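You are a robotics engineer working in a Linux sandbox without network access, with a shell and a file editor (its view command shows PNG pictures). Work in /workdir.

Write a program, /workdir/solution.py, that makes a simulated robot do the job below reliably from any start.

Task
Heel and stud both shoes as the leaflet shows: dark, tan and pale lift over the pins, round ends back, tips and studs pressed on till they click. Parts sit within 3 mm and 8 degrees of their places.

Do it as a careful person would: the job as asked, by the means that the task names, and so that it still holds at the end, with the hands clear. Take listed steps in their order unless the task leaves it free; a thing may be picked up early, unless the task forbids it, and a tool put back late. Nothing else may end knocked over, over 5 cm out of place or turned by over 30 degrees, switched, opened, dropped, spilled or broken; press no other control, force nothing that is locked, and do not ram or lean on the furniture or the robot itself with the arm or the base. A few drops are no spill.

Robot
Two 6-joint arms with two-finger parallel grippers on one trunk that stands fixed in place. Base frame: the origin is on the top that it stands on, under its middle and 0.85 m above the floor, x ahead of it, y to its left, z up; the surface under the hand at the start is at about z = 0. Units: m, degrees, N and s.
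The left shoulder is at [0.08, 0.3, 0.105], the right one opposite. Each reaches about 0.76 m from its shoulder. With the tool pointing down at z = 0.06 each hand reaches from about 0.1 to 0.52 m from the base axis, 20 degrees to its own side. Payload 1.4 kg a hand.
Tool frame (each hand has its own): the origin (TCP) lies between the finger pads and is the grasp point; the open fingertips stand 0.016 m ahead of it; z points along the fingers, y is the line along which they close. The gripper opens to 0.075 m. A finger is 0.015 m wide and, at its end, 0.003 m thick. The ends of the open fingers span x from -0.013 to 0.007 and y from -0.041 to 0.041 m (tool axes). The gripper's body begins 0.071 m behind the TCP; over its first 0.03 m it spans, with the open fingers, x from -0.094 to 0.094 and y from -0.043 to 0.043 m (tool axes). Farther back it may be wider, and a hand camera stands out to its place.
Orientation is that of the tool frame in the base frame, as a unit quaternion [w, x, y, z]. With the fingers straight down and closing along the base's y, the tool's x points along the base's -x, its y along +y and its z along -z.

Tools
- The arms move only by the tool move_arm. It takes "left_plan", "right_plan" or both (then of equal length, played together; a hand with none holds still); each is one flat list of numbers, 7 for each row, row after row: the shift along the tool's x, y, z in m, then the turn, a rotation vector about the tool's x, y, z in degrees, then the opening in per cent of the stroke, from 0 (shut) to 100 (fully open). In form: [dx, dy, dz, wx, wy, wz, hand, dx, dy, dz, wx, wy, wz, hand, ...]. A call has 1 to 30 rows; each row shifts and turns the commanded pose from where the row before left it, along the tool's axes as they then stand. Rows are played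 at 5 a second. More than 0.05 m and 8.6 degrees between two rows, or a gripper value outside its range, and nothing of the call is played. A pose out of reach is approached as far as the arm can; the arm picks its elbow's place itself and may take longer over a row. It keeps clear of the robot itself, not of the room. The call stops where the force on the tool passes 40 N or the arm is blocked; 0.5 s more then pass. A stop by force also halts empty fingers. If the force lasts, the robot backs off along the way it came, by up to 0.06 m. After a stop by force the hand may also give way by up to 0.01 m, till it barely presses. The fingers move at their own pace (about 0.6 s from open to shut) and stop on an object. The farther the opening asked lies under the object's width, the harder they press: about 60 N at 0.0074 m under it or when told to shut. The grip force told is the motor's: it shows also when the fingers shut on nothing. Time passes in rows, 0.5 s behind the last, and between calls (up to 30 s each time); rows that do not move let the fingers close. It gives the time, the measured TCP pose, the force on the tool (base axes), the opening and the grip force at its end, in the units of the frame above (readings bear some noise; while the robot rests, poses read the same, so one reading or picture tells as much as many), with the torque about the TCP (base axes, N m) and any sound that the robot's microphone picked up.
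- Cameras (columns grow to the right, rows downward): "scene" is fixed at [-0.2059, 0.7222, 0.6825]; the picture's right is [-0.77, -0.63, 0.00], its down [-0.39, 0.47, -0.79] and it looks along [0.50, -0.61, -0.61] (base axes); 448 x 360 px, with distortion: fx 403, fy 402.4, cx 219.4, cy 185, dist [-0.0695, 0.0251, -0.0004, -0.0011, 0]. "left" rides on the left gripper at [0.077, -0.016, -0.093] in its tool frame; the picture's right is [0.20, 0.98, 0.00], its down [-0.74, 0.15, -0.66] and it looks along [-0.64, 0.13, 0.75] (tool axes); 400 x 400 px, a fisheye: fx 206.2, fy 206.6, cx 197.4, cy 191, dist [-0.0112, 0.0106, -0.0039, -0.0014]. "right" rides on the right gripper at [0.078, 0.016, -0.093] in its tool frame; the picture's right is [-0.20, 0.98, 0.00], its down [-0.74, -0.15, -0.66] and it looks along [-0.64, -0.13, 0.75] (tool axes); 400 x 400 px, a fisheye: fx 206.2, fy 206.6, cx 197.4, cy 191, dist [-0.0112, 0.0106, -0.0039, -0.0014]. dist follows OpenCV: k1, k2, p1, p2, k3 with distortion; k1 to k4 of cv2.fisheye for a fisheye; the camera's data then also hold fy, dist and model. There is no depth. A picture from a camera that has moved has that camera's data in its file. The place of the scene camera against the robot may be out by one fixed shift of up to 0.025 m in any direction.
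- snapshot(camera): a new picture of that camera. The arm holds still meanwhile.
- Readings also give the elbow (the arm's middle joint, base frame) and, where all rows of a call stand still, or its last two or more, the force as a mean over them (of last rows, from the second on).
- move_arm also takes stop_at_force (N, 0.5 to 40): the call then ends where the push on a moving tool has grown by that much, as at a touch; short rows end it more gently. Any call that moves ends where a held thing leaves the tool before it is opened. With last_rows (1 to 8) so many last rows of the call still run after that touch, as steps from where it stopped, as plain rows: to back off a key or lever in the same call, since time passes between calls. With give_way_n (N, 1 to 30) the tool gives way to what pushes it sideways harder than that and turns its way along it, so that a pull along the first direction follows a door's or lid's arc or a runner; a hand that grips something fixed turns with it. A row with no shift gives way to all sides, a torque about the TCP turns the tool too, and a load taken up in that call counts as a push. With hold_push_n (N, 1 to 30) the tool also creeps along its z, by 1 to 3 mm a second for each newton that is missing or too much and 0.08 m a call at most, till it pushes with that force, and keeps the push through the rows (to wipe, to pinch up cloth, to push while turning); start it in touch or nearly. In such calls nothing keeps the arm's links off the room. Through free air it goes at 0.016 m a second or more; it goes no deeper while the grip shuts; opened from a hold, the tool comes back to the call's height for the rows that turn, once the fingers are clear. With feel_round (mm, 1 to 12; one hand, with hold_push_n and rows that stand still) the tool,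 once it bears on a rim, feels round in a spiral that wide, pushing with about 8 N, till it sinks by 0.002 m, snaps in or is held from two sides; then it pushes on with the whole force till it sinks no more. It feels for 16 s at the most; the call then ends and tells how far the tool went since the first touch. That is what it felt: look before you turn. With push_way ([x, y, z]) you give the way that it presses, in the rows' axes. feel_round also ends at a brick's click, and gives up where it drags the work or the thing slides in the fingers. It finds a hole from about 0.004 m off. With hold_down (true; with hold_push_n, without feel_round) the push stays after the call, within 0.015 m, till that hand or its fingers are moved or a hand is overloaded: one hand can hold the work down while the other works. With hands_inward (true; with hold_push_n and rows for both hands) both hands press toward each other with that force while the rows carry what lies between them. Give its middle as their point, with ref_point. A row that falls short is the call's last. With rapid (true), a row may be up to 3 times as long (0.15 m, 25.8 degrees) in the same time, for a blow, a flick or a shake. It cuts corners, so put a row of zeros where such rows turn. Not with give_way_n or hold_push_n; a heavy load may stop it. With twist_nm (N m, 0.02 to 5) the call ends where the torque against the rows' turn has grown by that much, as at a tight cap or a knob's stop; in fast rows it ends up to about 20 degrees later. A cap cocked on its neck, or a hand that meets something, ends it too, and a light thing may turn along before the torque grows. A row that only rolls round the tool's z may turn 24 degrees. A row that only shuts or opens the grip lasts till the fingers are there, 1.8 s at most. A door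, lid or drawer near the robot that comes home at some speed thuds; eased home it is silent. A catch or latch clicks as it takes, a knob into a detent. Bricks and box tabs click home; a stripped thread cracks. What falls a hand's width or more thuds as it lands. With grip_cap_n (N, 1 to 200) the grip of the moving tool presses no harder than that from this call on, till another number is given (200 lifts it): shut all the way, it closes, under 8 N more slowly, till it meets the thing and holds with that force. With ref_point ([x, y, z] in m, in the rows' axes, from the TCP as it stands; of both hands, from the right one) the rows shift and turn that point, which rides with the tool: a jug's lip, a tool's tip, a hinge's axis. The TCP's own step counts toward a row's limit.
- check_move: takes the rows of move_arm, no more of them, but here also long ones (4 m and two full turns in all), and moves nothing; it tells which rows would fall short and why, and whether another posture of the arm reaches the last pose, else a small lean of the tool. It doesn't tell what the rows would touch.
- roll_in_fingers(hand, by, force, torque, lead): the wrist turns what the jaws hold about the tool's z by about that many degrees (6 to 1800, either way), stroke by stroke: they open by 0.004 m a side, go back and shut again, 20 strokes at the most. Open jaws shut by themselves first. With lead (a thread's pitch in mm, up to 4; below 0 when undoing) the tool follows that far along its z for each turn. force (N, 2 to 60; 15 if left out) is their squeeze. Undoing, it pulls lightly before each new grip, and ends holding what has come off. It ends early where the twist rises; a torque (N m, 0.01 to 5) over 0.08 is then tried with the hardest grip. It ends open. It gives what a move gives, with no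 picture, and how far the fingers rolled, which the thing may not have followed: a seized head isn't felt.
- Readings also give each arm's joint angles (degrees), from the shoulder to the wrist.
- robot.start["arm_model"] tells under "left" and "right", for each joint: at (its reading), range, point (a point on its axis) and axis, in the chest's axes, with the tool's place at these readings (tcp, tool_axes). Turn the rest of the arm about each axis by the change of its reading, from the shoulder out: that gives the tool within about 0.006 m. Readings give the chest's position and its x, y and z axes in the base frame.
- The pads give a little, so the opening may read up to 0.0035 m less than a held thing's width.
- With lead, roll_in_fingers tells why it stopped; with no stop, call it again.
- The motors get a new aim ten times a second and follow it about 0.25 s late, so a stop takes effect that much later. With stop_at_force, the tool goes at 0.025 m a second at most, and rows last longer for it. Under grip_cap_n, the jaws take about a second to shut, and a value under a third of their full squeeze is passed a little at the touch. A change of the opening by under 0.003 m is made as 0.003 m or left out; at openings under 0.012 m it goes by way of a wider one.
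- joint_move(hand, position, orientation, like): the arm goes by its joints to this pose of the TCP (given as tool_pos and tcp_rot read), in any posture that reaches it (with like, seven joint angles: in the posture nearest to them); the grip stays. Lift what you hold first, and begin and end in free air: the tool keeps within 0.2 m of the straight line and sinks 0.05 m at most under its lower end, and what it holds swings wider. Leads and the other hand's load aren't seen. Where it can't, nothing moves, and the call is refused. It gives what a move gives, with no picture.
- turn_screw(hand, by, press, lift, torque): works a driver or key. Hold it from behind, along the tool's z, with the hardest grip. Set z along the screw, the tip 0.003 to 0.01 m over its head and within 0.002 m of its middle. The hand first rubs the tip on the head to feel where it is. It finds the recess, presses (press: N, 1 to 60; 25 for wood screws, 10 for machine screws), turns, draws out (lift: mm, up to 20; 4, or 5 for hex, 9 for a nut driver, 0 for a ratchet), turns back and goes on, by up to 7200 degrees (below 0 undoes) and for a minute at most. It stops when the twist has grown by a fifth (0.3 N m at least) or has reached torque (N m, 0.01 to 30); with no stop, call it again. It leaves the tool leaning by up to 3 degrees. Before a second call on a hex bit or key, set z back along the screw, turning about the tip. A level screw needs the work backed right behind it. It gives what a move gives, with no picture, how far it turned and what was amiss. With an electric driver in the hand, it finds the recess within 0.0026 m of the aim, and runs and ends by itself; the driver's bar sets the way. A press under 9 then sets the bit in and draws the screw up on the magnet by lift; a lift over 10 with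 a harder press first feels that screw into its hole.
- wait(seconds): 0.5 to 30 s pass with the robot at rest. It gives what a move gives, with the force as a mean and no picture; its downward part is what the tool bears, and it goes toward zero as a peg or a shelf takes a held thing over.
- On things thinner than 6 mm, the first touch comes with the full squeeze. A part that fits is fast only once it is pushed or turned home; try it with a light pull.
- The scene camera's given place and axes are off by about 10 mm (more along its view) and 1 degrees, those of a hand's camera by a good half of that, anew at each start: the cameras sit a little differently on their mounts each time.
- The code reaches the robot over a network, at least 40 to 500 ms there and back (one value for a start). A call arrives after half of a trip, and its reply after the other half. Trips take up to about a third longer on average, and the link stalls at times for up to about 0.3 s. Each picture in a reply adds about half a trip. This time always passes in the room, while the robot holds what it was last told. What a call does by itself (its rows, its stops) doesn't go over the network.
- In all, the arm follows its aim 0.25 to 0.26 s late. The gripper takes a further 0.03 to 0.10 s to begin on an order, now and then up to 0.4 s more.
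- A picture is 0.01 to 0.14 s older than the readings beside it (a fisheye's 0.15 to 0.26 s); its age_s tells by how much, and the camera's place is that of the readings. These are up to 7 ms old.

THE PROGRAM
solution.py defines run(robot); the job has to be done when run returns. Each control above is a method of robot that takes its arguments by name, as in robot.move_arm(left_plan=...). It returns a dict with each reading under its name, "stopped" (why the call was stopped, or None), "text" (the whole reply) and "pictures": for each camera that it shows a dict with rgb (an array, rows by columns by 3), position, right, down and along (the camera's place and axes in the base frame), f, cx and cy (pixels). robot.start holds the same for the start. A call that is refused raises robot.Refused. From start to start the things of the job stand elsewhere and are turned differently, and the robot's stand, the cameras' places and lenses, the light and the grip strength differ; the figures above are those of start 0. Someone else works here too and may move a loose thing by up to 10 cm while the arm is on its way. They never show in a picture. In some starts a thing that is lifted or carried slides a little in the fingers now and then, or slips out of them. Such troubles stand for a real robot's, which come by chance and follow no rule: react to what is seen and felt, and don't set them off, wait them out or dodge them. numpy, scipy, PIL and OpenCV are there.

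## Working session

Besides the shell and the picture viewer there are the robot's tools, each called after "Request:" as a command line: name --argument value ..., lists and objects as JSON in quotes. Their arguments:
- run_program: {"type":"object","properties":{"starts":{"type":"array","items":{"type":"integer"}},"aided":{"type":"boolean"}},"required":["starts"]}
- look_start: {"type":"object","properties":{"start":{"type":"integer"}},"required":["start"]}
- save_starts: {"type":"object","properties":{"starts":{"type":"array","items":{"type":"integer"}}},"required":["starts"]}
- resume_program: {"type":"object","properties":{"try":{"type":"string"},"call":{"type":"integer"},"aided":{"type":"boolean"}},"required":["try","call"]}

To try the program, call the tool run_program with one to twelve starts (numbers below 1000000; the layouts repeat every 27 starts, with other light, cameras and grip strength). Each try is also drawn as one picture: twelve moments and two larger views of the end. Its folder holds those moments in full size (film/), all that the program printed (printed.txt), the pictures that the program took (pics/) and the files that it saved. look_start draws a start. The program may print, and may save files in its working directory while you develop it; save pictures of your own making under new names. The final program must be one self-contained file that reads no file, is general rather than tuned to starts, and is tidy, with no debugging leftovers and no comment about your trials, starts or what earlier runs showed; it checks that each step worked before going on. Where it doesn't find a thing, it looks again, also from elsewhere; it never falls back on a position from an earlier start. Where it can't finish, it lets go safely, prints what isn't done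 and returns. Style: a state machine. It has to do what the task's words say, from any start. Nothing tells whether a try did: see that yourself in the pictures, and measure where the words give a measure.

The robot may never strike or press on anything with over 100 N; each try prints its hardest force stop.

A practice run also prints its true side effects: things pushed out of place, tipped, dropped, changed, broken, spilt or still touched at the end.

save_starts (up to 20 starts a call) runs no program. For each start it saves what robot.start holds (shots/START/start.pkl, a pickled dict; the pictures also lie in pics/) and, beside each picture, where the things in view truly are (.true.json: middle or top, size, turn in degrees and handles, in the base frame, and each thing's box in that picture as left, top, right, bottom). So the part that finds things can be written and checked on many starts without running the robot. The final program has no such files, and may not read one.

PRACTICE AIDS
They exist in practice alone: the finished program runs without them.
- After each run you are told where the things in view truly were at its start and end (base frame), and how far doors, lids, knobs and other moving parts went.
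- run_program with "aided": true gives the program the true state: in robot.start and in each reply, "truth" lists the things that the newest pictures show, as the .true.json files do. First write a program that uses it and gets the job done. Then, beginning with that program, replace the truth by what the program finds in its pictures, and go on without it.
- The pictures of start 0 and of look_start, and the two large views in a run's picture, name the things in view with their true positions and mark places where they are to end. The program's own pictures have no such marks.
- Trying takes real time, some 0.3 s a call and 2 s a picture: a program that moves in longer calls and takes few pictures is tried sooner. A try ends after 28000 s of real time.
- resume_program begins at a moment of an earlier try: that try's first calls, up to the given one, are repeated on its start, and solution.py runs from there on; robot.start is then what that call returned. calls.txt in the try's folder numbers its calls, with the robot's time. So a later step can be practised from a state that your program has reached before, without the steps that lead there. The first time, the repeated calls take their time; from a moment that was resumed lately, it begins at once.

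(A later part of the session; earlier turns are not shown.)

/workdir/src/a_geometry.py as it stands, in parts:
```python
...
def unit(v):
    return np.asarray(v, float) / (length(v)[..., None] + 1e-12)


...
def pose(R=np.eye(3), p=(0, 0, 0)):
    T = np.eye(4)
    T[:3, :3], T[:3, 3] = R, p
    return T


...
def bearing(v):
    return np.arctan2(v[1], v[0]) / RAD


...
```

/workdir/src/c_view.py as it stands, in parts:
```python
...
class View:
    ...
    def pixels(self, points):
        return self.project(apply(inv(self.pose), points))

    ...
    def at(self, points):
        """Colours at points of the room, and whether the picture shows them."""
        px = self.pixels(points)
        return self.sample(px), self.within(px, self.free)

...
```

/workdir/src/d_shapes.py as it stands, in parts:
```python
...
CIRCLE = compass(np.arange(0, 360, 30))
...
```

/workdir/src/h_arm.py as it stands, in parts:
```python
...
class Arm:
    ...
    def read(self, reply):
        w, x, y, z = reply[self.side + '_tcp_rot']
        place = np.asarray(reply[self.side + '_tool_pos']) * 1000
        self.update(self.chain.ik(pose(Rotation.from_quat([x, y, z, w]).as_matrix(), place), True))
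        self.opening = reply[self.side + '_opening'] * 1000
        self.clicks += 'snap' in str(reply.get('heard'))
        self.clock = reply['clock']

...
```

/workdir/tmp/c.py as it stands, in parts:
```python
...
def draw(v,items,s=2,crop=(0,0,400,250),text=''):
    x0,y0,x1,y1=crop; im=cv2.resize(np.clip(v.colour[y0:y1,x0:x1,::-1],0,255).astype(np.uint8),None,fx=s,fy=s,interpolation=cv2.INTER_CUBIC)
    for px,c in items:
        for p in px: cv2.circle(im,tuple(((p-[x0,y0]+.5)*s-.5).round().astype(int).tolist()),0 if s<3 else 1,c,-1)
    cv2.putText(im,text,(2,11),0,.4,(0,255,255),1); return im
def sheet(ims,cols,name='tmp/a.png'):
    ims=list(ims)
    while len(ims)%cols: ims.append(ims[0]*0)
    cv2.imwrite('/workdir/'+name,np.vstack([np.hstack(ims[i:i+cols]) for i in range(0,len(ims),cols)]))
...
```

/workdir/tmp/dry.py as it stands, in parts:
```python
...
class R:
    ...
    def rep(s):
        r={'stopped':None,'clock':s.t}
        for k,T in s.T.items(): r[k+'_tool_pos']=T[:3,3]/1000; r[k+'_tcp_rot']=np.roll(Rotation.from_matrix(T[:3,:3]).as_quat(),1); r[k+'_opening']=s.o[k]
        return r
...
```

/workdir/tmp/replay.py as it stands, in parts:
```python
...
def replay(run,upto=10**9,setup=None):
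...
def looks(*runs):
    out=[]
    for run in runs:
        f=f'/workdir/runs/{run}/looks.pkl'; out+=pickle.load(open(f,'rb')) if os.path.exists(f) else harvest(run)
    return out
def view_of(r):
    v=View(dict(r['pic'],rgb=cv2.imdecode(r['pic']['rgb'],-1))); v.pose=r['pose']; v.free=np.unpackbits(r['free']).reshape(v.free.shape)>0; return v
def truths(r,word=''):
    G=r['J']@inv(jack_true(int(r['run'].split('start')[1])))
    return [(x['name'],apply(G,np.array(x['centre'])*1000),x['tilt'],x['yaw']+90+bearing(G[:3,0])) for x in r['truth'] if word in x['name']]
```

```bash
cd /workdir && cat src/e_align.py src/f_belief.py src/g_find.py; cat dev/hook.py; cat tmp/replay.py
```

```text
# ---------------------------------------------------------------------------- fitting a shape to a picture

def marks(view, shape, Z, free):
    """Edge points of a shape at pose Z (camera frame), with their pixels and outward picture normals."""
    points, tangents, outward = shape.edges(inv(Z)[:3, 3])
    points = apply(Z, points)
    px = view.project(points)
    along = unit(view.project(points + 0.1 * tangents @ Z[:3, :3].T) - px)
    normals = along[:, ::-1] * [1, -1]
    normals *= np.sign(((view.project(points + 0.1 * unit(outward) @ Z[:3, :3].T) - px) * normals).sum(1))[:, None]
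    seen = view.within(px, free)
    return points[seen], px[seen], normals[seen]


def pixel_motion(view, points, origin):
    """How the pixels of points move with each of the six motions of their body (n, 2, 6)."""
    px = view.project(points)
    shift = np.stack([(view.project(points + 0.05 * axis) - px) / 0.05 for axis in np.eye(3)], -1)
    return np.concatenate([shift, np.cross((points - origin)[:, None], shift) * RAD], -1)


def edge_score(view, shape, px, normals, width):
    """Mean strength of the edges at these pixels, for any number of leading axes."""
    inner, outer = (view.sample(px + side * width * normals, how=cv2.INTER_LINEAR) for side in (-1, 1))
    return np.clip(shape.contrast(inner, outer, inner, outer) / view.light, 0, 0.25).mean(-1)


class Sighting:
    """A shape fitted to a picture, from a guess Z of its pose in the camera's frame with a covariance.

    Z is then the fitted pose, `information` and `pull` are what the picture alone says about it,
    and `share` is the part of the expected marks that were found.
    """
    EDGE_NOISE = 0.45
    NUISANCE = np.array([0.3, 0.15, 0.15])

    def __init__(self, view, shape, Z, covariance, free=None):
        self.view, self.shape, self.Z = view, shape, Z
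        self.free = view.free if free is None else free
        self.share = self.count = self.holes = self.surprise = 0
        points, px, normals = marks(view, shape, Z, self.free)
        d, reach = self.shift(points, px, normals, covariance) if len(points) >= 6 else (np.zeros(6), 4)
        prior = np.zeros((9, 9))
        prior[:6, :6], prior[6:, 6:] = np.linalg.inv(covariance), np.diag(self.NUISANCE ** -2.0)
        state = np.r_[d, 0, 0, 0]
        for reach in [*np.geomspace(reach, 2, 2 + int(reach / 2)), 2]:
            self.Z = moved(Z, state[:6])
            J, offsets, noise, expected = self.match(np.round(2 * reach) / 2)
            if len(J) < 5:
                return
            step = np.r_[np.zeros(6), state[6:]]
            tolerance = 1.5 * (noise + 0.3 * (reach - 2)) + shape.HOLE_REACH * (J[:, 6] == 0)
            for _ in range(4):
                weights = 1 / noise ** 2 / (1 + ((offsets - J @ step) / tolerance) ** 2)
                H, g = J.T @ (J * weights[:, None]), J.T @ (weights * offsets)
                step = np.linalg.solve(H + prior, g - prior[:, :6] @ state[:6])
            state = np.r_[state[:6] + step[:6], step[6:]]
        blend = H[:6, 6:] @ np.linalg.inv(H[6:, 6:] + prior[6:, 6:])
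        self.information = H[:6, :6] - blend @ H[6:, :6]
        self.pull = g[:6] - blend @ g[6:] - self.information @ step[:6]
        self.Z = moved(Z, state[:6])
        self.covariance = np.linalg.inv(self.information + prior[:6, :6])
        self.surprise = np.sqrt(state[:6] @ prior[:6, :6] @ state[:6])
        close = np.abs(offsets - J @ step) < 1.7 * noise
        self.count, self.share = close.sum(), close.sum() / expected
        self.holes = close[len(J) - 2 * self.holes:].reshape(-1, 2).all(1).sum()

    def shift(self, points, px, normals, covariance):
        """First motion, from the picture shift that suits the edges best, and the reach left to search."""
        motion = pixel_motion(self.view, points, self.Z[:3, 3])
        common = motion.mean(0)
        spread = common @ covariance @ common.T + np.eye(2)
        span = min(3 * np.sqrt(np.linalg.eigvalsh(spread)[-1]), 60)
        pace = max(1.0, span / 12)
        ticks = np.arange(-int(span / pace), int(span / pace) + 1) * pace
        shifts = np.stack(np.meshgrid(ticks, ticks), -1).reshape(-1, 2)
        few = slice(None, None, len(px) // 60 + 1)
        score = edge_score(self.view, self.shape, px[few] + shifts[:, None], normals[few], max(1.5, pace))
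        score *= 1 - 0.02 * ((shifts @ np.linalg.inv(spread)) * shifts).sum(1)
        gain = covariance @ common.T @ np.linalg.inv(spread)
        across = np.einsum('ni,nij->nj', normals, motion)
        left = ((across @ (covariance - gain @ common @ covariance)) * across).sum(1)
        return gain @ shifts[score.argmax()], np.clip(2 * np.sqrt(left.mean()) + pace, 3, 10)

    def match(self, reach):
        """Rows of the linear fit for the marks found within reach, and how many were expected."""
        view, Z = self.view, self.Z
        points, px, normals = marks(view, self.shape, Z, self.free)
        offsets, strength = view.edges(px, normals, reach, self.shape.contrast)
        spots = [(rim, view.spot(view.project(rim), reach + self.shape.HOLE_REACH, self.free))
                 for rim in apply(Z, np.reshape(self.shape.holes(inv(Z)[:3, 3]), (-1, len(CIRCLE), 3)))]
        spots = [(rim, offset) for rim, offset in spots if offset is not None]
        found, expected, self.holes = strength > 0, len(points) + 2 * len(spots), len(spots)
        if spots and reach > 2:  # a lift's lower edge is easily taken for the upper one beside it
            found &= apply(inv(Z), points)[:, 2] > 0
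        crowding = np.clip(2.5 / np.median(length(np.diff(px, axis=0))), 1, 4) if len(px) > 1 else 1
        noise = self.EDGE_NOISE * np.sqrt(crowding * (1 + (0.08 / strength[found]) ** 2))
        points, normals, offsets, swell = points[found], normals[found], offsets[found], np.ones(found.sum())
        for rim, offset in spots:
            blur = 0.2 + self.shape.HOLE_NOISE * view.focal[0] / length(rim[0])
            points, normals = np.vstack([points, rim.mean(0), rim.mean(0)]), np.vstack([normals, np.eye(2)])
            offsets, noise, swell = np.r_[offsets, offset], np.r_[noise, blur, blur], np.r_[swell, 0, 0]
        J = np.einsum('ni,nij->nj', normals, pixel_motion(view, points, Z[:3, 3]))
        return np.c_[J, swell, normals], offsets, noise, expected


# ---------------------------------------------------------------------------- calibration

class Belief:
    """Kalman filter for one arm: how it differs from its readings, and where the jack and one part are."""
    OFFSET, SAG, SLACK, PLAY, DRIFT, STAND, MOUNT, JACK, PART = (slice(6 * i, 6 * i + 6) for i in range(9))
    MEAN = np.r_[np.zeros(6), 0, 0.04, 0.18, 0.15, 0.09, 0, 0, 0, 0, 0.16, 0.3, 0,
                 -0.165, -0.025, 0, -0.02, -0.07, -0.055, np.zeros(10), -0.8, np.zeros(19)]
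    WANDER = np.array([0.07, 0.07, 0.07, 0.15, 0.15, 0.12])
    SPREAD = np.r_[0.6, 0.7, 0.7, 3, 1, 3, 0.001, 0.08, 0.1, 0.2, 0.2, 0.001, 0.001, 0.02, 0.02, 0.15, 0.15, 0.001,
                   0.05, 0.03, 0.03, 0.04, 0.05, 0.05, WANDER, 12, 6, 6, 0.3, 0.6, 0.01, 4, 4, 6, 0.5, 0.5, 0.5,
                   np.ones(12)]

    def __init__(self, chain):
        self.chain = chain
        self.x, self.P = self.MEAN.copy(), np.diag(self.SPREAD ** 2)
        self.anchors = {self.JACK.start: pose(), self.PART.start: pose()}

    def factors(self, q, way):
        """What each joint's offset, sag, slack, play and drift are multiplied by in this posture."""
        weight = self.chain.weight(q)
        return np.array([np.ones(6), weight, np.tanh(weight / 0.15), way, np.ones(6)])

    def bias(self, q, way):
        return (self.factors(q, way) * self.x[:30].reshape(5, 6)).sum(0)

    def stand(self):
        return moved(pose(), self.x[self.STAND])

    def mount(self):
        return self.chain.camera @ moved(pose(), self.x[self.MOUNT])

    def tool(self, q, way):
        return self.stand() @ self.chain.fk(q + self.bias(q, way))

    def joints(self, T, way=np.zeros(6)):
        """The readings at which the tool truly is at T, or None."""
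        true = self.chain.ik(inv(self.stand()) @ T)
        return None if true is None else true - self.bias(true - self.x[self.OFFSET], way)

    def thing(self, slot):
        return moved(self.anchors[slot.start], self.x[slot])

    def place(self, slot, T, spread):
        """Start afresh with the jack or a part at T."""
        self.anchors[slot.start], self.x[slot] = T, 0
        self.P[slot], self.P[:, slot] = 0, 0
        self.loosen(slot, spread)

    def loosen(self, slot, spread):
        self.P[slot, slot] += np.diag(np.square(spread))

    def wander(self, travel):
        """Let the part of the joints' error that the model lacks fade with their travel."""
        keep = np.exp(-(length(travel) / 40 + np.abs(travel) / 10))
        self.x[self.DRIFT] *= keep
        self.P[self.DRIFT] *= keep[:, None]
        self.P[:, self.DRIFT] *= keep
        self.loosen(self.DRIFT, self.WANDER * np.sqrt(1 - keep ** 2))

    def predict(self, slot, q, way):
        """Pose in the camera's frame of the thing in a slot (None: of the tool), and its Jacobian."""
        stand, mount = self.stand(), self.mount()
        tool, points, axes = self.chain.links(q + self.bias(q, way))
        tool, points, axes = stand @ tool, apply(stand, points), axes @ stand[:3, :3].T
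        camera = tool @ mount
        thing = tool if slot is None else self.thing(slot)

        def swing(axes, points):
            return np.vstack([np.cross(axes, thing[:3, 3] - points).T * RAD, axes.T])

        def free_motion(T):
            return np.hstack([np.vstack([T[:3, :3], np.zeros((3, 3))]), swing(T[:3, :3].T, T[:3, 3])])

        H = np.zeros((6, len(self.x)))
        H[:, self.MOUNT] = -free_motion(camera)
        if slot is not None:
            H[:, :30] = -np.tile(swing(axes, points), 5) * self.factors(q, way).ravel()
            H[:, self.STAND] = -free_motion(stand)
            H[:, slot] = np.eye(6)
        return inv(camera) @ thing, np.kron(np.eye(2), camera[:3, :3].T) @ H

    def expect(self, slot, q, way):
        Z, H = self.predict(slot, q, way)
        return Z, H @ self.P @ H.T + np.diag([0.1, 0.1, 0.1, 0.05, 0.05, 0.05]) ** 2

    def learn(self, slot, q, way, seen, information, pull=0):
        """Take in that the thing in a slot was seen at a pose in the camera's frame."""
        start = self.x.copy()
        for _ in range(3):
            Z, H = self.predict(slot, q, way)
            gain = self.P @ H.T @ np.linalg.inv(np.eye(6) + information @ H @ self.P @ H.T)
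            gap = difference(Z, seen) + H @ (start - self.x)
            self.x = start + gain @ (pull - information @ gap)
        self.P = self.P - gain @ information @ H @ self.P
        self.P = (self.P + self.P.T) / 2
        if slot is not None:
            self.anchors[slot.start], self.x[slot] = self.thing(slot), 0

    def rest(self, heights, spreads, oddness):
        """Take in that the part lies at the likeliest of these heights."""
        k = self.PART.start + 2
        gaps, variances = heights - self.thing(self.PART)[2, 3], self.P[k, k] + np.square(spreads)
        best = np.argmin(gaps ** 2 / variances + np.log(variances) + oddness)
        gain = self.P[k] / variances[best]
        self.x, self.P = self.x + gain * gaps[best], self.P - np.outer(gain, self.P[k])


# ---------------------------------------------------------------------------- finding things in a picture

def in_camera(view, T, spread):
    """A pose in the room and its spread there, as a pose and a covariance in the camera's frame."""
    turn = np.kron(np.eye(2), view.pose[:3, :3])
    return inv(view.pose) @ T, turn.T @ np.diag(np.square(spread)) @ turn


def placings(view, shape, poses, shifts, width):
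    """The poses, each shifted to where the shape's edges show best, the best first."""
    scored = []
    for T in poses:
        points, _, normals = marks(view, shape, inv(view.pose) @ T, view.free)
        if len(points) >= 8:
            few = slice(None, None, len(points) // 50 + 1)
            px = view.project(points[few] + (shifts @ view.pose[:3, :3])[:, None])
            score = edge_score(view, shape, px, normals[few], width)
            scored.append((score.max(), shifted(T, shifts[score.argmax()])))
    return [T for _, T in sorted(scored, key=lambda pair: -pair[0])]


def square(half, pace):
    ticks = np.arange(-half, half + 1, pace)
    return level_grid(ticks, ticks, 0).reshape(-1, 3)


def heel_kinds(view, T):
    """The kinds of lift or tip that the top face of a part at T looks like."""
    face = np.vstack([f * TIP.rim for f in (0.85, 0.7)] + [np.outer(np.arange(-15, 16, 3), Y)]) + 5 * UP
    colours, seen = view.at(apply(T, face))
    if seen.mean() < 0.5:
        return []
    red, green, blue = typical = np.median(colours[seen], 0)
    if np.percentile(length(colours[seen] - typical), 85) > 0.12 * length(typical) + 0.13 * view.light:
        return []
    if red > 1.39 * green and red * np.sqrt(green / view.light) > 1.5 * blue:
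        return [TAN]
    if green > 0.54 * view.light:
        return [PALE] * int(red > 1.25 * blue)
    return [DARK] * int(red > 1.09 * green) + [TIP] * int(0.85 * green < red < 1.3 * green)


def bores_show(view, shape, T):
    for bore in shape.bores:
        middle = bore.mean(0)
        inside, seen = view.at(apply(T, np.vstack([middle, middle + 1.7 * CIRCLE])))
        around = view.at(apply(T, middle + 8 * CIRCLE))[0]
        if seen.all() and inside.sum(1).min() > 0.87 * np.percentile(around.sum(1), 15):
            return False
    return True


class TopView:
    """What lies around a camera as seen from above, at the height of the parts, one cell to the mm."""

    def __init__(self, view, level):
        self.view, self.level = view, level
        eye, ticks = view.pose[:3, 3], np.arange(-270, 271)
        self.points = level_grid(eye[0] + ticks, eye[1] + ticks, level)
        self.colour, self.seen = view.at(self.points)
        self.seen &= unit(eye - self.points)[..., 2] > 0.45

    def heels(self):
        """Shapes and poses of the lifts and tips, from their pairs of holes or as dark patches."""
        view, grey = self.view, self.colour.mean(2)
        hollow = 1 - grey / np.maximum(morph(grey, cv2.MORPH_CLOSE, 13), 1)
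        holes = peaks(hollow * (depth_in(self.seen) > 7), 0.17, 8)
        guesses = [((holes[a] + holes[b]) / 2, bearing(holes[a] - holes[b]) + np.array([0, 180]))
                   for a, b in sorted(cKDTree(holes).query_pairs(26.5)) if length(holes[a] - holes[b]) > 19.5]
        dark = depth_in(morph(self.seen & (self.colour[..., 2] < 0.5 * view.light), cv2.MORPH_CLOSE, 9))
        guesses += [(cell, np.arange(0, 360, 15)) for cell in peaks(dark, 16, 30) if dark[tuple(cell)] < 40]
        found = []
        for cell, yaws in guesses:
            centre = self.points[0, 0] + [*cell, -5]
            if all(length(centre - T[:3, 3]) > 25 for _, T in found):
                fits = [fit for shape in heel_kinds(view, pose(0.8 * np.eye(3), centre + UP))
< truncated lines 291-342 >
...max()] @ self.plane)
        rim = self.rim()
        self.agreed = 0
        if len(rim) >= 10:
            self.fit(rim)
        self.round = self.agreed >= 19 and self.agreed > 0.68 * len(rim)

    def face(self, centre):
        self.centre, self.eye = centre, self.camera[:3, 3]
        self.toward = unit(self.eye - centre)
        across = unit(np.cross(self.camera[:3, 1], self.toward))
        self.plane = np.array([across, np.cross(self.toward, across)])

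    def shade(self, places):
        """Tint at places of the plane as a share of the light; not a number where the view is blocked."""
        px = self.view.project(apply(inv(self.camera), self.centre + places @ self.plane))
        return np.where(self.view.within(px, self.free), tint(self.view.sample(px)) / self.view.light, np.nan)

    def rim(self):
        radii = np.arange(0.5, 15, 0.25)
        shade = self.shade(self.SPOKES[:, None] * radii[:, None])
        inner, radii = shade[:, 5:-6], radii[8:-3]
        step = np.nan_to_num((shade[:, 11:] - inner) * (shade[:, :-11] < 0.55))
        peak = (step >= np.roll(step, 1, 1)) & (step >= np.roll(step, -1, 1))
        worth = np.minimum(step / np.fmax(inner, 0.02), 1) * (radii + 12) * peak
        i, k = np.arange(len(step)), np.clip(worth.argmax(1), 1, len(radii) - 2)
        a, b, c = step[i, k - 1], step[i, k], step[i, k + 1]
        found = (b > 0.06) & (a > 0) & (c > 0) & peak[i, k]
        return (self.SPOKES * (radii[k] + 0.125 * (a - c) / np.minimum(a - 2 * b + c, -1e-6))[:, None])[found]

    def fit(self, rim):
        lean = self.AXES @ self.plane.T
        along = np.abs(lean @ self.SPOKES.T)
        support = 8.4 * np.sqrt(np.maximum(1 - along ** 2, 0)) + 3.9 * along + 0.35

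        def beyond(points):
            return (points - state[:, None, :2]) @ self.SPOKES.T - support[:, None]

        state = np.zeros((len(self.AXES), 3))
        for scale in (2.0, 1.0, 0.5, 0.4):
            excess = beyond(rim)
            J = np.dstack([self.SPOKES[excess.argmax(2)], np.ones(excess.shape[:2])])
            error = excess.max(2) - state[:, 2:]
            weighted = (J / (1 + (error[..., None] / scale) ** 2)).transpose(0, 2, 1)
            prior = np.diag([0.01, 0.01, 2])
            state += np.linalg.solve(weighted @ J + prior, weighted @ error[..., None] - prior @ state[..., None])[..., 0]
        error = beyond(rim).max(2) - state[:, 2:]
        self.strays, self.swell = (np.abs(error) > 0.5).sum(1), state[:, 2]
        self.agreed = len(rim) - self.strays.min()
        self.centres = self.centre + state[:, :2] @ self.plane
        shade = self.shade(self.FACE)
        inside = (beyond(self.FACE).max(2) < -1.3) & np.isfinite(shade)
        bright = np.nan_to_num(np.clip((shade - np.nanpercentile(shade, 35) - 0.17) / 0.15, 0, 1))
        places = self.FACE - state[:, None, :2]
        height = np.clip((places @ lean[..., None])[..., 0] / (length(lean)[:, None] ** 2 + 1e-6), 4.5, 11.5)
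        stem = np.clip(3.3 - length(places - height[..., None] * lean[:, None]), 0, 1) * (self.AXES @ self.toward > 0)[:, None]
        self.cost = (np.log1p(np.minimum((error / 0.35) ** 2, 8)).sum(1) + (self.swell / 0.4) ** 2
                     + (inside * (0.6 * bright * (1 - stem) + 0.2 * stem * (1 - bright))).sum(1))

    @classmethod
    def weights(cls, cost):
        """Weights of the axes around the best one."""
        near = cls.AXES @ cls.AXES[cost.argmin()] > np.cos(28 * RAD)
        weights = np.exp((cost.min() - cost) / 2) * near
        return weights / weights.sum()

    def information(self, weights, by_size):
        """The centre that this picture gives for weighted axes, with the inverse of its covariance."""
        centre = weights @ self.centres
        distance, along = length(self.eye - centre), np.outer(self.toward, self.toward)
        noise = 0.25 + (36 - self.agreed) / 50 + (weights @ self.strays / 12) ** 2
        centre = centre + self.toward * distance * (weights @ self.swell) / 9.5
        return centre, (np.eye(3) - along) / noise ** 2 + by_size * along / (distance ** 2 / 2000) ** 2


def stud_pose(centre, stem):
    """The pose of a stud whose stem points this way."""
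    swing = np.cross(-UP, stem)
    return pose(rot(unit(swing + 1e-9 * X) * angle(-UP, stem)), centre)


# ======== practice hook
import pickle, time, traceback
np.set_printoptions(precision=1, suppress=True, linewidth=220)
LOG, OUT = [], open('verbose.txt', 'w')
def note(*a): print(*a, file=OUT, flush=True)
def strip(r):
    if not isinstance(r, dict): return r
    r = dict(r)
    if r.get('pictures'): r['pictures'] = {k: dict(p, rgb=cv2.imencode('.png', np.asarray(p['rgb']))[1]) for k, p in r['pictures'].items()}
    return r
class Recorder:
    def __init__(s, robot): s.robot, s.start, s.Refused = robot, robot.start, robot.Refused; LOG.append(('start', {}, strip(robot.start))); s.truth = robot.start.get('truth') or []; s.clock = 0
    def __getattr__(s, name):
        def call(**kw):
            try: r = getattr(s.robot, name)(**kw)
            except s.robot.Refused as ex: LOG.append((name, kw, str(ex))); note('   REFUSED', name, ex); raise
            LOG.append((name, kw, strip(r))); s.truth = r.get('truth') or s.truth; s.clock = r.get('clock', s.clock)
            if r.get('stopped'): note('   STOPPED', name, r['stopped'])
            if r.get('heard'): note('   HEARD', r['heard'], 'call', len(LOG) - 1)
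            return r
        return call
def wrap(cls, name, after, before=None):
    f = getattr(cls, name)
    def g(s, *a, **k):
        pre = before(s, *a, **k) if before else None
        r = f(s, *a, **k); after(s, r, pre, *a, **k); return r
    g.__name__ = name; setattr(cls, name, g)
def hook(robot):
    TJ = [x for x in robot.truth if 'jack' in x['name']]
    J = pose(rot(UP * (TJ[0]['yaw'] + 90)), [TJ[0]['centre'][0] * 1000, TJ[0]['centre'][1] * 1000, 0]) if TJ else None
    def true(w, shape, T):
        if J is None: return ''
        G = w.belief.thing(Belief.JACK) @ inv(J); c = apply(T, shape.middle - 3.5 * UP * (shape is STUD))
        xs = [x for x in robot.truth if shape.name.split()[0] in x['name']]
        if not xs: return 'no truth'
        x = min(xs, key=lambda x: length(apply(G, np.array(x['centre']) * 1000) - c)); e = c - apply(G, np.array(x['centre']) * 1000)
        return '| err %s tilt %.0f/%d' % (e, angle(T[:3, 2], UP), x['tilt']) + ('' if shape is STUD else ' dyaw %.0f' % wrapped(bearing(T[:3, 0]) - bearing(G[:3, 0]) - x['yaw'] - 90))
    F = []
    wrap(Sighting, '__init__', lambda s, r, p, *a, **k: F.append('%.2f/%d/h%d/s%.1f' % (s.share, s.count, s.holes, s.surprise)))
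    wrap(Outline, '__init__', lambda s, r, p, *a, **k: F.append('o%d' % s.agreed))
    clear = lambda *a, **k: F.clear()
    wrap(Work, 'see_jack', lambda s, r, p, v: note('   jack', r, *F, '#%d' % (len(LOG) - 1), *([] if s.held is None else ['held at', (inv(s.target) @ s.arm.tool @ s.held)[:3, 3], true(s, s.part.shape, s.arm.tool @ s.held)])), clear)
    wrap(Work, 'find_jack', lambda s, r, p, v: note('   find_jack', r, *F, s.belief.thing(Belief.JACK)[:3, 3]), clear)
    wrap(Work, 'take_stock', lambda s, r, p, v: note('   stock #%d' % (len(LOG) - 1), *['%s(%.0f,%.0f|%.0f)x%d' % (q.shape.name[:2], *q.middle[:2], angle(q.T[:3, 2], UP) if q.shape is STUD else bearing(q.T[:3, 0]), q.seen) for q in s.bench.parts]))
    plan = Work.plan
    def noted(s, part, thorough=True):
        for c, g in plan(s, part, thorough):
            if thorough: note('   plan', part.shape.name, part.middle, '%.0f:%.0f/%.0f' % (c, *g))
            yield c, g
    Work.plan = noted
    wrap(Work, 'ways_down', lambda s, r, p, part, held: s.held is not None and note('   ways', ['%.0f:%s t%.0f' % (c, T[:3, 3], angle(S[:3, 2], UP)) for c, T, S in r[:2]]))
    for W in (HeelWork, StudWork):
        wrap(W, 'locate', lambda s, r, p, part, v: note('   locate', r, *F, '#%d' % (len(LOG) - 1), part.middle, 'off', (s.arm.tool - s.grip_pose(part, JOB.grip)[0])[:3, 3], true(s, part.shape, part.T)), clear)
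        wrap(W, 'measure', lambda s, r, p, v: note('   measure', r, *F, '#%d' % (len(LOG) - 1), 'open %.1f' % s.arm.opening, s.held[:3, 3], 'slant %.0f' % StudWork.slant(s.held)), clear)
        wrap(W, 'thread', lambda s, r, p, miss: note('   thread', r, miss, (inv(s.target) @ s.arm.tool @ s.held)[:3, 3], true(s, s.part.shape, s.arm.tool @ s.held)))
        wrap(W, 'in_place', lambda s, r, p, v: note('   in_place', r, *F, '#%d' % (len(LOG) - 1), true(s, s.part.shape, s.target)), clear)
    wrap(StudWork, 'settle', lambda s, r, p, part: note('   settle %.1f -> %.1f board %.0f' % (p, part.T[2, 3], s.bench.ground.beside(part.middle)[0])), lambda s, part: part.T[2, 3])
    wrap(Arm, 'wobble', lambda s, r, p, *a: note('   wobble', a[1:], (s.tool - p)[:3, 3]), lambda s, *a: s.tool)
    wrap(Arm, 'press', lambda s, r, p, *a: note('   press', a[1:], difference(s.tool, p), LOG[-2][2].get(s.side + '_force')), lambda s, *a: s.tool)
    for name in 'calibrate survey search choose reach rethink back_off forget close_in grasp route turn carry fit seat verify tap advance lose recover finish inspect change_over'.split():
        wrap(Job, name, lambda *a: None, lambda s, name=name: note('%s t=%.0f call=%d todo=%d' % (name.upper(), robot.clock, len(LOG) - 1, len(s.todo))) or STATES.append(name))
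STATES = []
def run(robot):
    global JOB
    robot = Recorder(robot); t = time.time(); hook(robot); JOB = Job(robot)
    try: SETUP(JOB) if 'SETUP' in globals() else None; JOB.run()
    except Exception: print(traceback.format_exc()[-900:]); note(traceback.format_exc())
    finally:
        pickle.dump(LOG, open('log.pkl', 'wb'))
        print('real %.0f robot %.0f cpu %.0f' % (time.time() - t, robot.clock, time.process_time()), {k: STATES.count(k) for k in 'search rethink back_off forget grasp turn fit tap lose recover change_over'.split() if k in STATES})
# job=replay(run,call): replays a recorded run with the run's own source; NS holds that source's names; setup(NS) may patch it
exec(open('/workdir/tmp/c.py').read())
import os
class End(BaseException): pass
def unstrip(r):
    r=dict(r)
    if r.get('pictures'): r['pictures']={k:dict(p,rgb=cv2.imdecode(p['rgb'],-1)) for k,p in r['pictures'].items()}
    return r
class Replay:
    class Refused(Exception): pass
    def __init__(s,run,upto): s.log=pickle.load(open(run+'/log.pkl','rb')); s.start=unstrip(s.log[0][2]); s.n=0; s.upto=upto; s.truth=s.start.get('truth') or []; s.clock=0
    def __getattr__(s,name):
        def call(**kw):
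            if s.n+1>min(s.upto,len(s.log)-1): raise End()
            s.n+=1
            if s.log[s.n][0]!=name: print('diverged at',s.n,name,s.log[s.n][0]); raise End()
            r=s.log[s.n][2]
            if isinstance(r,str): raise s.Refused(r)
            s.truth=r.get('truth') or s.truth
            return unstrip(r)
        return call
def replay(run,upto=10**9,setup=None):
    global NS
    run=run if '/' in run else '/workdir/runs/'+run
    src=open(run+'/solution.py').read(); NS={'__name__':'old'}
    exec(compile(src.split('# ======== practice hook')[0],'old.py','exec'),NS)
    if 'def SETUP' in src: exec(src[src.index('def SETUP'):],NS)
    if setup: setup(NS)
    job=NS['JOB']=NS['Job'](Replay(run,upto))
    try: NS.get('SETUP',id)(job); job.run()
    except End: pass
    except Exception as e: print('crash',repr(e))
    return job
def renew(o,memo=None):
    """Turn objects of the run's source into objects of the present one."""
    memo={} if memo is None else memo
    if id(o) in memo: return memo[id(o)]
    for k in 'DARK TAN PALE TIP STUD'.split():
        if o is NS[k]: return globals()[k]
    if isinstance(o,(list,tuple)): return type(o)(renew(x,memo) for x in o)
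    if isinstance(o,Exception): return o
    if type(o).__module__=='old':
        n=memo[id(o)]=object.__new__(globals()[type(o).__name__]); n.__dict__.update({k:renew(v,memo) for k,v in o.__dict__.items()}); return n
    return o
def why(b,T,opening,but,floor=-1):
    q=b.arm.belief.joints(T)
    if q is None: return print('  unreachable')
    g=b.gaps(q,opening,but,floor=floor); c,r=Hand.balls(opening,b.arm.chain.sign); print('  q',q,'cost %.0f'%b.cost(T,opening,but,floor))
    for k in np.argsort(g)[:3]:
        if g[k]>0: break
        if k<len(c):
            p=apply(T,c[k:k+1]); print('  ball',c[k],'at',p[0],'gap %.1f'%g[k],'things %.1f'%b.distance(p,but)[0],'beside',b.ground.beside(p)[:,0])
        else: print('  extra',k-len(c),g[k])
def map_picture(b,name='tmp/a.png',scale=1.5):
    f=b.ground.fields; im=np.zeros(f.shape[1:]+(3,),np.uint8); im[:]=(90,140,190)
    for k,c in enumerate([(230,230,230),(0,200,255),(255,120,0),(0,0,255),(200,0,200)]): im[f[k]<0]=c
    if b.ground.press is not None: im[b.ground.from_press(b.ground.points.reshape(-1,3)).reshape(f.shape[1:])<0]=(0,120,0)
    for p in b.parts: cv2.polylines(im,[b.ground.cells(apply(p.T,p.shape.rim))[:,::-1].astype(np.int32)],True,(0,0,0))
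    im=im[::-1,::-1][60:400]; im=cv2.resize(im[:,30:380] if b.arm.chain.sign>0 else im[:,380:730],None,fx=scale,fy=scale,interpolation=0)
    if name: cv2.imwrite('/workdir/'+name,im)
    return im
def harvest(run):
    """Records of every look: picture call, final pose, state, held part and truth in the arm's frame."""
    recs=[]
    def setup(N):
        look=N['Arm'].look
        def close():
            if recs and 'pose' not in recs[-1]:
                r=recs[-1]; job=N['JOB']; w=job.work; v=r.pop('view'); J=w.belief.thing(Belief.JACK)
                r.update(pose=v.pose,free=np.packbits(v.free),mount=w.belief.mount(),J=J,held=w.held,tool=w.arm.tool,shape=w.part and w.part.shape.name,T=w.part and w.part.T,todo=len(job.todo),side=w.arm.side,opening=w.arm.opening)
        def new(s,*a):
            close(); v=look(s,*a); f=sys._getframe(1); names=[]
            while f: names.append(f.f_code.co_name); f=f.f_back
            recs.append(dict(run=run,n=s.robot.n,view=v,by=names[0],state=names[names.index('run')-1],truth=s.robot.truth,pic=s.robot.log[s.robot.n][2]['pictures'][s.side])); return v
        N['Arm'].look=new
        play=N['Arm'].play
        N['Arm'].play=lambda s,*a,**k:(close(),play(s,*a,**k))[1]
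    replay(run,setup=setup); recs=[r for r in recs if 'pose' in r]
    pickle.dump(recs,open(f'/workdir/runs/{run}/looks.pkl','wb')); return recs
def looks(*runs):
    out=[]
    for run in runs:
        f=f'/workdir/runs/{run}/looks.pkl'; out+=pickle.load(open(f,'rb')) if os.path.exists(f) else harvest(run)
    return out
def view_of(r):
    v=View(dict(r['pic'],rgb=cv2.imdecode(r['pic']['rgb'],-1))); v.pose=r['pose']; v.free=np.unpackbits(r['free']).reshape(v.free.shape)>0; return v
def truths(r,word=''):
    G=r['J']@inv(jack_true(int(r['run'].split('start')[1])))
    return [(x['name'],apply(G,np.array(x['centre'])*1000),x['tilt'],x['yaw']+90+bearing(G[:3,0])) for x in r['truth'] if word in x['name']]
```

```bash
cd /workdir && sed -n 62,125p src/g_find.py; cd tmp; python3 dry.py 0; tail -20 verbose.txt
```

```text
        self.seen &= unit(eye - self.points)[..., 2] > 0.45

    def heels(self):
        """Shapes and poses of the lifts and tips, from their pairs of holes or as dark patches."""
        view, grey = self.view, self.colour.mean(2)
        hollow = 1 - grey / np.maximum(morph(grey, cv2.MORPH_CLOSE, 13), 1)
        holes = peaks(hollow * (depth_in(self.seen) > 7), 0.17, 8)
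        guesses = [((holes[a] + holes[b]) / 2, bearing(holes[a] - holes[b]) + np.array([0, 180]))
                   for a, b in sorted(cKDTree(holes).query_pairs(26.5)) if length(holes[a] - holes[b]) > 19.5]
        dark = depth_in(morph(self.seen & (self.colour[..., 2] < 0.5 * view.light), cv2.MORPH_CLOSE, 9))
        guesses += [(cell, np.arange(0, 360, 15)) for cell in peaks(dark, 16, 30) if dark[tuple(cell)] < 40]
        found = []
        for cell, yaws in guesses:
            centre = self.points[0, 0] + [*cell, -5]
            if all(length(centre - T[:3, 3]) > 25 for _, T in found):
                fits = [fit for shape in heel_kinds(view, pose(0.8 * np.eye(3), centre + UP))
                        for fit in self.heel_fits(shape, centre, yaws)]
                if fits:
                    fit = max(fits, key=lambda fit: fit.count * (2 - 1 / fit.share))
                    found.append((fit.shape, view.pose @ fit.Z))
        return found

    def heel_fits(self, shape, centre, yaws):
        view, tried = self.view, []
        for T in placings(view, shape, [pose(rot(UP * yaw), centre) for yaw in yaws], square(6, 2), 1.5):
            if all(angle(T[:3, 0], other) > 50 for other in tried):
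                tried.append(T[:3, 0])
                fit = Sighting(view, shape, *in_camera(view, T, [4, 4, 6, 5, 5, 7]))
                T = view.pose @ fit.Z
                if (fit.share > 0.75 and fit.count > 28 and -20 < T[2, 3] - self.level < 12
                        and shape in heel_kinds(view, T) and bores_show(view, shape, T)):
                    yield fit

    def studs(self):
        """Outlines of the black patches that have a stud's size and stand out from the ground."""
        light = self.view.light
        neutral = self.colour[..., 1] - self.colour[..., 0] < 0.06 * light
        black = np.clip((0.55 - tint(self.colour) / light) / 0.15, 0, 1) * neutral * self.seen
        black = morph(black.astype(np.float32), cv2.MORPH_CLOSE, 7)
        found = []
        for cell in peaks(cv2.GaussianBlur(black, (0, 0), 3.5) - cv2.GaussianBlur(black, (0, 0), 10), 0.27, 12):
            point = self.points[tuple(cell)]
            colours, seen = self.view.at(point + 18 * CIRCLE)
            if seen.sum() >= 9 and (seen & (tint(colours) > 0.7 * light)).sum() >= 5:
                outline = Outline(self.view, self.view.pose, point)
                if outline.round and all(length(outline.centre - other.centre) > 10 for other in found):
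                    found.append(outline)
        return found


class Outline:
    """A stud's silhouette in one picture, and how well it suits each way that the stem may point.

    The picture is laid, in mm, on a plane that faces the camera and goes through the guessed centre.
    """
    RISE = np.linspace(-1, 1, 900)
    AXES = compass(137.508 * np.arange(900)) * np.sqrt(1 - RISE ** 2)[:, None] + np.outer(RISE, UP)
    SPOKES = compass(np.arange(0, 360, 10))[:, :2]
    FACE = level_grid(np.arange(-9, 10), np.arange(-9, 10), 0).reshape(-1, 3)[:, :2]

    def __init__(self, view, camera, centre, reach=3, free=None):
        self.view, self.camera = view, camera
        self.free = view.free if free is None else free
        self.face(centre)
 globals() else None; JOB.run()
                                                       ~~~~~~~^^
  File "/workdir/solution.py", line 1936, in run
    state = state()
  File "/workdir/solution.py", line 2289, in g
    r = f(s, *a, **k); after(s, r, pre, *a, **k); return r
  File "/workdir/solution.py", line 1948, in calibrate
    self.bench.travel(work.pose(*view_pose))
    ~~~~~~~~~~~~~~~~~^^^^^^^^^^^^^^^^^^^^^^^
  File "/workdir/solution.py", line 1356, in travel
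    arm.follow(path[1:-1] + [goal + 0.3 * (path[-2] - goal), goal], grip)
    ~~~~~~~~~~^^^^^^^^^^^^^^^^^^^^^^^^^^^^^^^^^^^^^^^^^^^^^^^^^^^^^^^^^^^
  File "/workdir/solution.py", line 1048, in follow
    self.play(aims + aims[-1:], grip)
    ~~~~~~~~~^^^^^^^^^^^^^^^^^^^^^^^^
  File "/workdir/solution.py", line 1000, in play
    short = 'out of reach' in reply['text']
                              ~~~~~^^^^^^^^
KeyError: 'text'

real 0 robot 4 cpu 1 {}
    try: SETUP(JOB) if 'SETUP' in globals() else None; JOB.run()
                                                       ~~~~~~~^^
  File "/workdir/solution.py", line 1936, in run
    state = state()
  File "/workdir/solution.py", line 2289, in g
    r = f(s, *a, **k); after(s, r, pre, *a, **k); return r
  File "/workdir/solution.py", line 1948, in calibrate
    self.bench.travel(work.pose(*view_pose))
    ~~~~~~~~~~~~~~~~~^^^^^^^^^^^^^^^^^^^^^^^
  File "/workdir/solution.py", line 1356, in travel
    arm.follow(path[1:-1] + [goal + 0.3 * (path[-2] - goal), goal], grip)
    ~~~~~~~~~~^^^^^^^^^^^^^^^^^^^^^^^^^^^^^^^^^^^^^^^^^^^^^^^^^^^^^^^^^^^
  File "/workdir/solution.py", line 1048, in follow
    self.play(aims + aims[-1:], grip)
    ~~~~~~~~~^^^^^^^^^^^^^^^^^^^^^^^^
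  File "/workdir/solution.py", line 1000, in play
    short = 'out of reach' in reply['text']
                              ~~~~~^^^^^^^^
KeyError: 'text'
```

```bash
cd /workdir && sed -i "s/r={'stopped':None,'clock':s.t}/r={'stopped':None,'clock':s.t,'text':''}/" tmp/dry.py && python3 tmp/dry.py 0; cat tmp/c.py; cat tmp/hv.py; python3 - <<'P'
exec(open('/workdir/tmp/replay.py').read())
L=looks('024_start18')
print([(r['n'],r['state'][:3]) for r in L if r['state'] in('survey','search')])
for r in L:
    if r['state']=='survey' and r['n']<40: print(r['n'],r['tool'][:3,3].round(),[(n,p.round()) for n,p,t,y in truths(r,'tip')])
P
```

```text
Not done: dark lift on the left shoe, dark lift on the right shoe, tan lift on the left shoe, tan lift on the right shoe, pale lift on the left shoe, pale lift on the right shoe, tip on the left shoe, tip on the right shoe, stud on the left shoe, stud on the left shoe, stud on the left shoe, stud on the left shoe, stud on the right shoe, stud on the right shoe, stud on the right shoe, stud on the right shoe
real 1 robot 23 cpu 2 {}
import sys,pickle,json,glob,time
for f in sorted(glob.glob('/workdir/src/*.py')): exec(compile(open(f).read(),f,'exec'))
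np.set_printoptions(precision=2,suppress=True,linewidth=190)
def pics(run): return [e for e in pickle.load(open(run+'/log.pkl','rb')) if e['kind']=='pic']
def draw(v,items,s=2,crop=(0,0,400,250),text=''):
    x0,y0,x1,y1=crop; im=cv2.resize(np.clip(v.colour[y0:y1,x0:x1,::-1],0,255).astype(np.uint8),None,fx=s,fy=s,interpolation=cv2.INTER_CUBIC)
    for px,c in items:
        for p in px: cv2.circle(im,tuple(((p-[x0,y0]+.5)*s-.5).round().astype(int).tolist()),0 if s<3 else 1,c,-1)
    cv2.putText(im,text,(2,11),0,.4,(0,255,255),1); return im
def sheet(ims,cols,name='tmp/a.png'):
    ims=list(ims)
    while len(ims)%cols: ims.append(ims[0]*0)
    cv2.imwrite('/workdir/'+name,np.vstack([np.hstack(ims[i:i+cols]) for i in range(0,len(ims),cols)]))
def jack_true(st):
    TJ=[x for x in json.load(open(f'/workdir/shots/{st%27}/pics/000_scene.true.json'))['things'] if 'jack' in x['name']][0]
    return pose(rot(UP*(TJ['yaw']+90)),[TJ['centre'][0]*1000,TJ['centre'][1]*1000,0])
def view_of(e):
    v=View(e['pic']); v.pose=e['pose']; ch=Chain(e['side']); M=ch.camera@moved(pose(),e['x'][Belief.MOUNT])
    for f in Hand.fingers(e['opening']): v.free&=~v.cover(apply(inv(M),f),2)
    return v
# hv.py run n n n ... : crops round the fingertips with the believed stud and true stud marked
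import sys
args=sys.argv[1:]
exec(open('/workdir/tmp/replay.py').read())
R={r['n']:r for r in looks(args[0])}
ims=[]
for n in map(int,args[1:]):
    r=R[n]; v=view_of(r); c=v.project(apply(inv(r['mount']),np.array([[0,0,14.]])))[0].round().astype(int)
    it=[]
    T=r['tool']@r['held'] if r['held'] is not None else r['T']
    if T is not None and r['shape']=='stud': it.append((v.project(apply(inv(v.pose),apply(T,np.vstack([STUD.corners[::2],STEM_END])))),(0,255,0)))
    tr=truths(r,'stud'); 
    if tr: it.append((v.project(apply(inv(v.pose),np.array([t[1] for t in tr]))),(0,0,255)))
    ims.append(draw(v,it,4,(c[0]-35,c[1]-35,c[0]+35,c[1]+35),'%d %s'%(n,r['state'])))
sheet(ims,min(len(ims),4))
[(13, 'sur'), (16, 'sur'), (91, 'sea'), (346, 'sea'), (349, 'sea'), (352, 'sea'), (355, 'sea'), (358, 'sea'), (361, 'sea'), (364, 'sea'), (367, 'sea'), (370, 'sea'), (373, 'sea'), (376, 'sea'), (379, 'sea'), (382, 'sea'), (385, 'sea'), (388, 'sea'), (391, 'sea'), (394, 'sea'), (397, 'sea'), (400, 'sea'), (403, 'sea'), (406, 'sea'), (409, 'sea'), (412, 'sea'), (415, 'sea'), (418, 'sea'), (421, 'sea')]
13 [228. 216. 162.] [('rubber heel tip', array([120., 246.,   5.])), ('rubber heel tip', array([312., 476.,  13.]))]
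16 [385. 290. 139.] [('rubber heel tip', array([120., 246.,   5.])), ('rubber heel tip', array([312., 476.,  13.]))]
```

```bash
cd /workdir && python3 - <<'P'
exec(open('/workdir/tmp/replay.py').read())
L=looks('024_start18')
ims=[]
for r in L:
    if r['state'] in('survey','search','calibrate') and r['n']<385:
        v=view_of(r); p=np.array([[120,246,9.]]); px=v.pixels(p); s=v.at(p[0]+25*CIRCLE)[1].mean()
        print(r['n'],r['state'],r['tool'][:3,3].round(),'hd %.0f'%bearing(-r['tool'][:3,0]),px[0].round(),'seen %.2f'%s,'steep %.2f'%unit(v.pose[:3,3]-p[0])[2])
        if s>0.3 or r['n'] in (13,): ims.append(draw(v,[(v.pixels(p[0]+28*CIRCLE),(0,255,0))],1,(0,0,400,400),str(r['n'])))
sheet(ims[:8],4)
P
```

```text
1 calibrate [391. 296. 132.] hd 0 [204. -95.] seen 0.00 steep 0.74
4 calibrate [248. 119. 219.] hd -63 [ 187. -126.] seen 0.00 steep 0.97
7 calibrate [210. 173. 186.] hd -100 [126. -17.] seen 0.00 steep 0.91
10 calibrate [206.  68. 212.] hd -15 [385.  -9.] seen 0.00 steep 0.82
13 survey [228. 216. 162.] hd -26 [203.   6.] seen 0.50 steep 0.99
16 survey [385. 290. 139.] hd 0 [ 213. -107.] seen 0.00 steep 0.74
91 search [384. 292. 139.] hd 0 [ 210. -108.] seen 0.00 steep 0.74
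346 search [384. 291. 140.] hd 0 [ 212. -109.] seen 0.00 steep 0.74
349 search [289. 300. 144.] hd 50 [321.   5.] seen 0.33 steep 0.85
352 search [228. 370. 144.] hd 18 [142. -31.] seen 0.00 steep 0.91
355 search [229. 214. 165.] hd -26 [205.   2.] seen 0.50 steep 0.99
358 search [289. 302. 143.] hd -50 [64. 35.] seen 0.67 steep 0.82
361 search [399. 230. 165.] hd -40 [ 90. -89.] seen 0.00 steep 0.74
364 search [329. 420. 144.] hd 25 [ 185. -107.] seen 0.00 steep 0.74
367 search [169. 439. 153.] hd 57 [174. -65.] seen 0.00 steep 0.88
370 search [249. 119. 217.] hd -61 [ 204. -133.] seen 0.00 steep 0.95
373 search [213. 171. 186.] hd -100 [123. -20.] seen 0.00 steep 0.91
376 search [205.  69. 212.] hd -15 [382. -10.] seen 0.00 steep 0.82
379 search [302. 149. 215.] hd -70 [  99. -108.] seen 0.00 steep 0.87
382 search [179. 121. 213.] hd -50 [286. -63.] seen 0.00 steep 0.97
```

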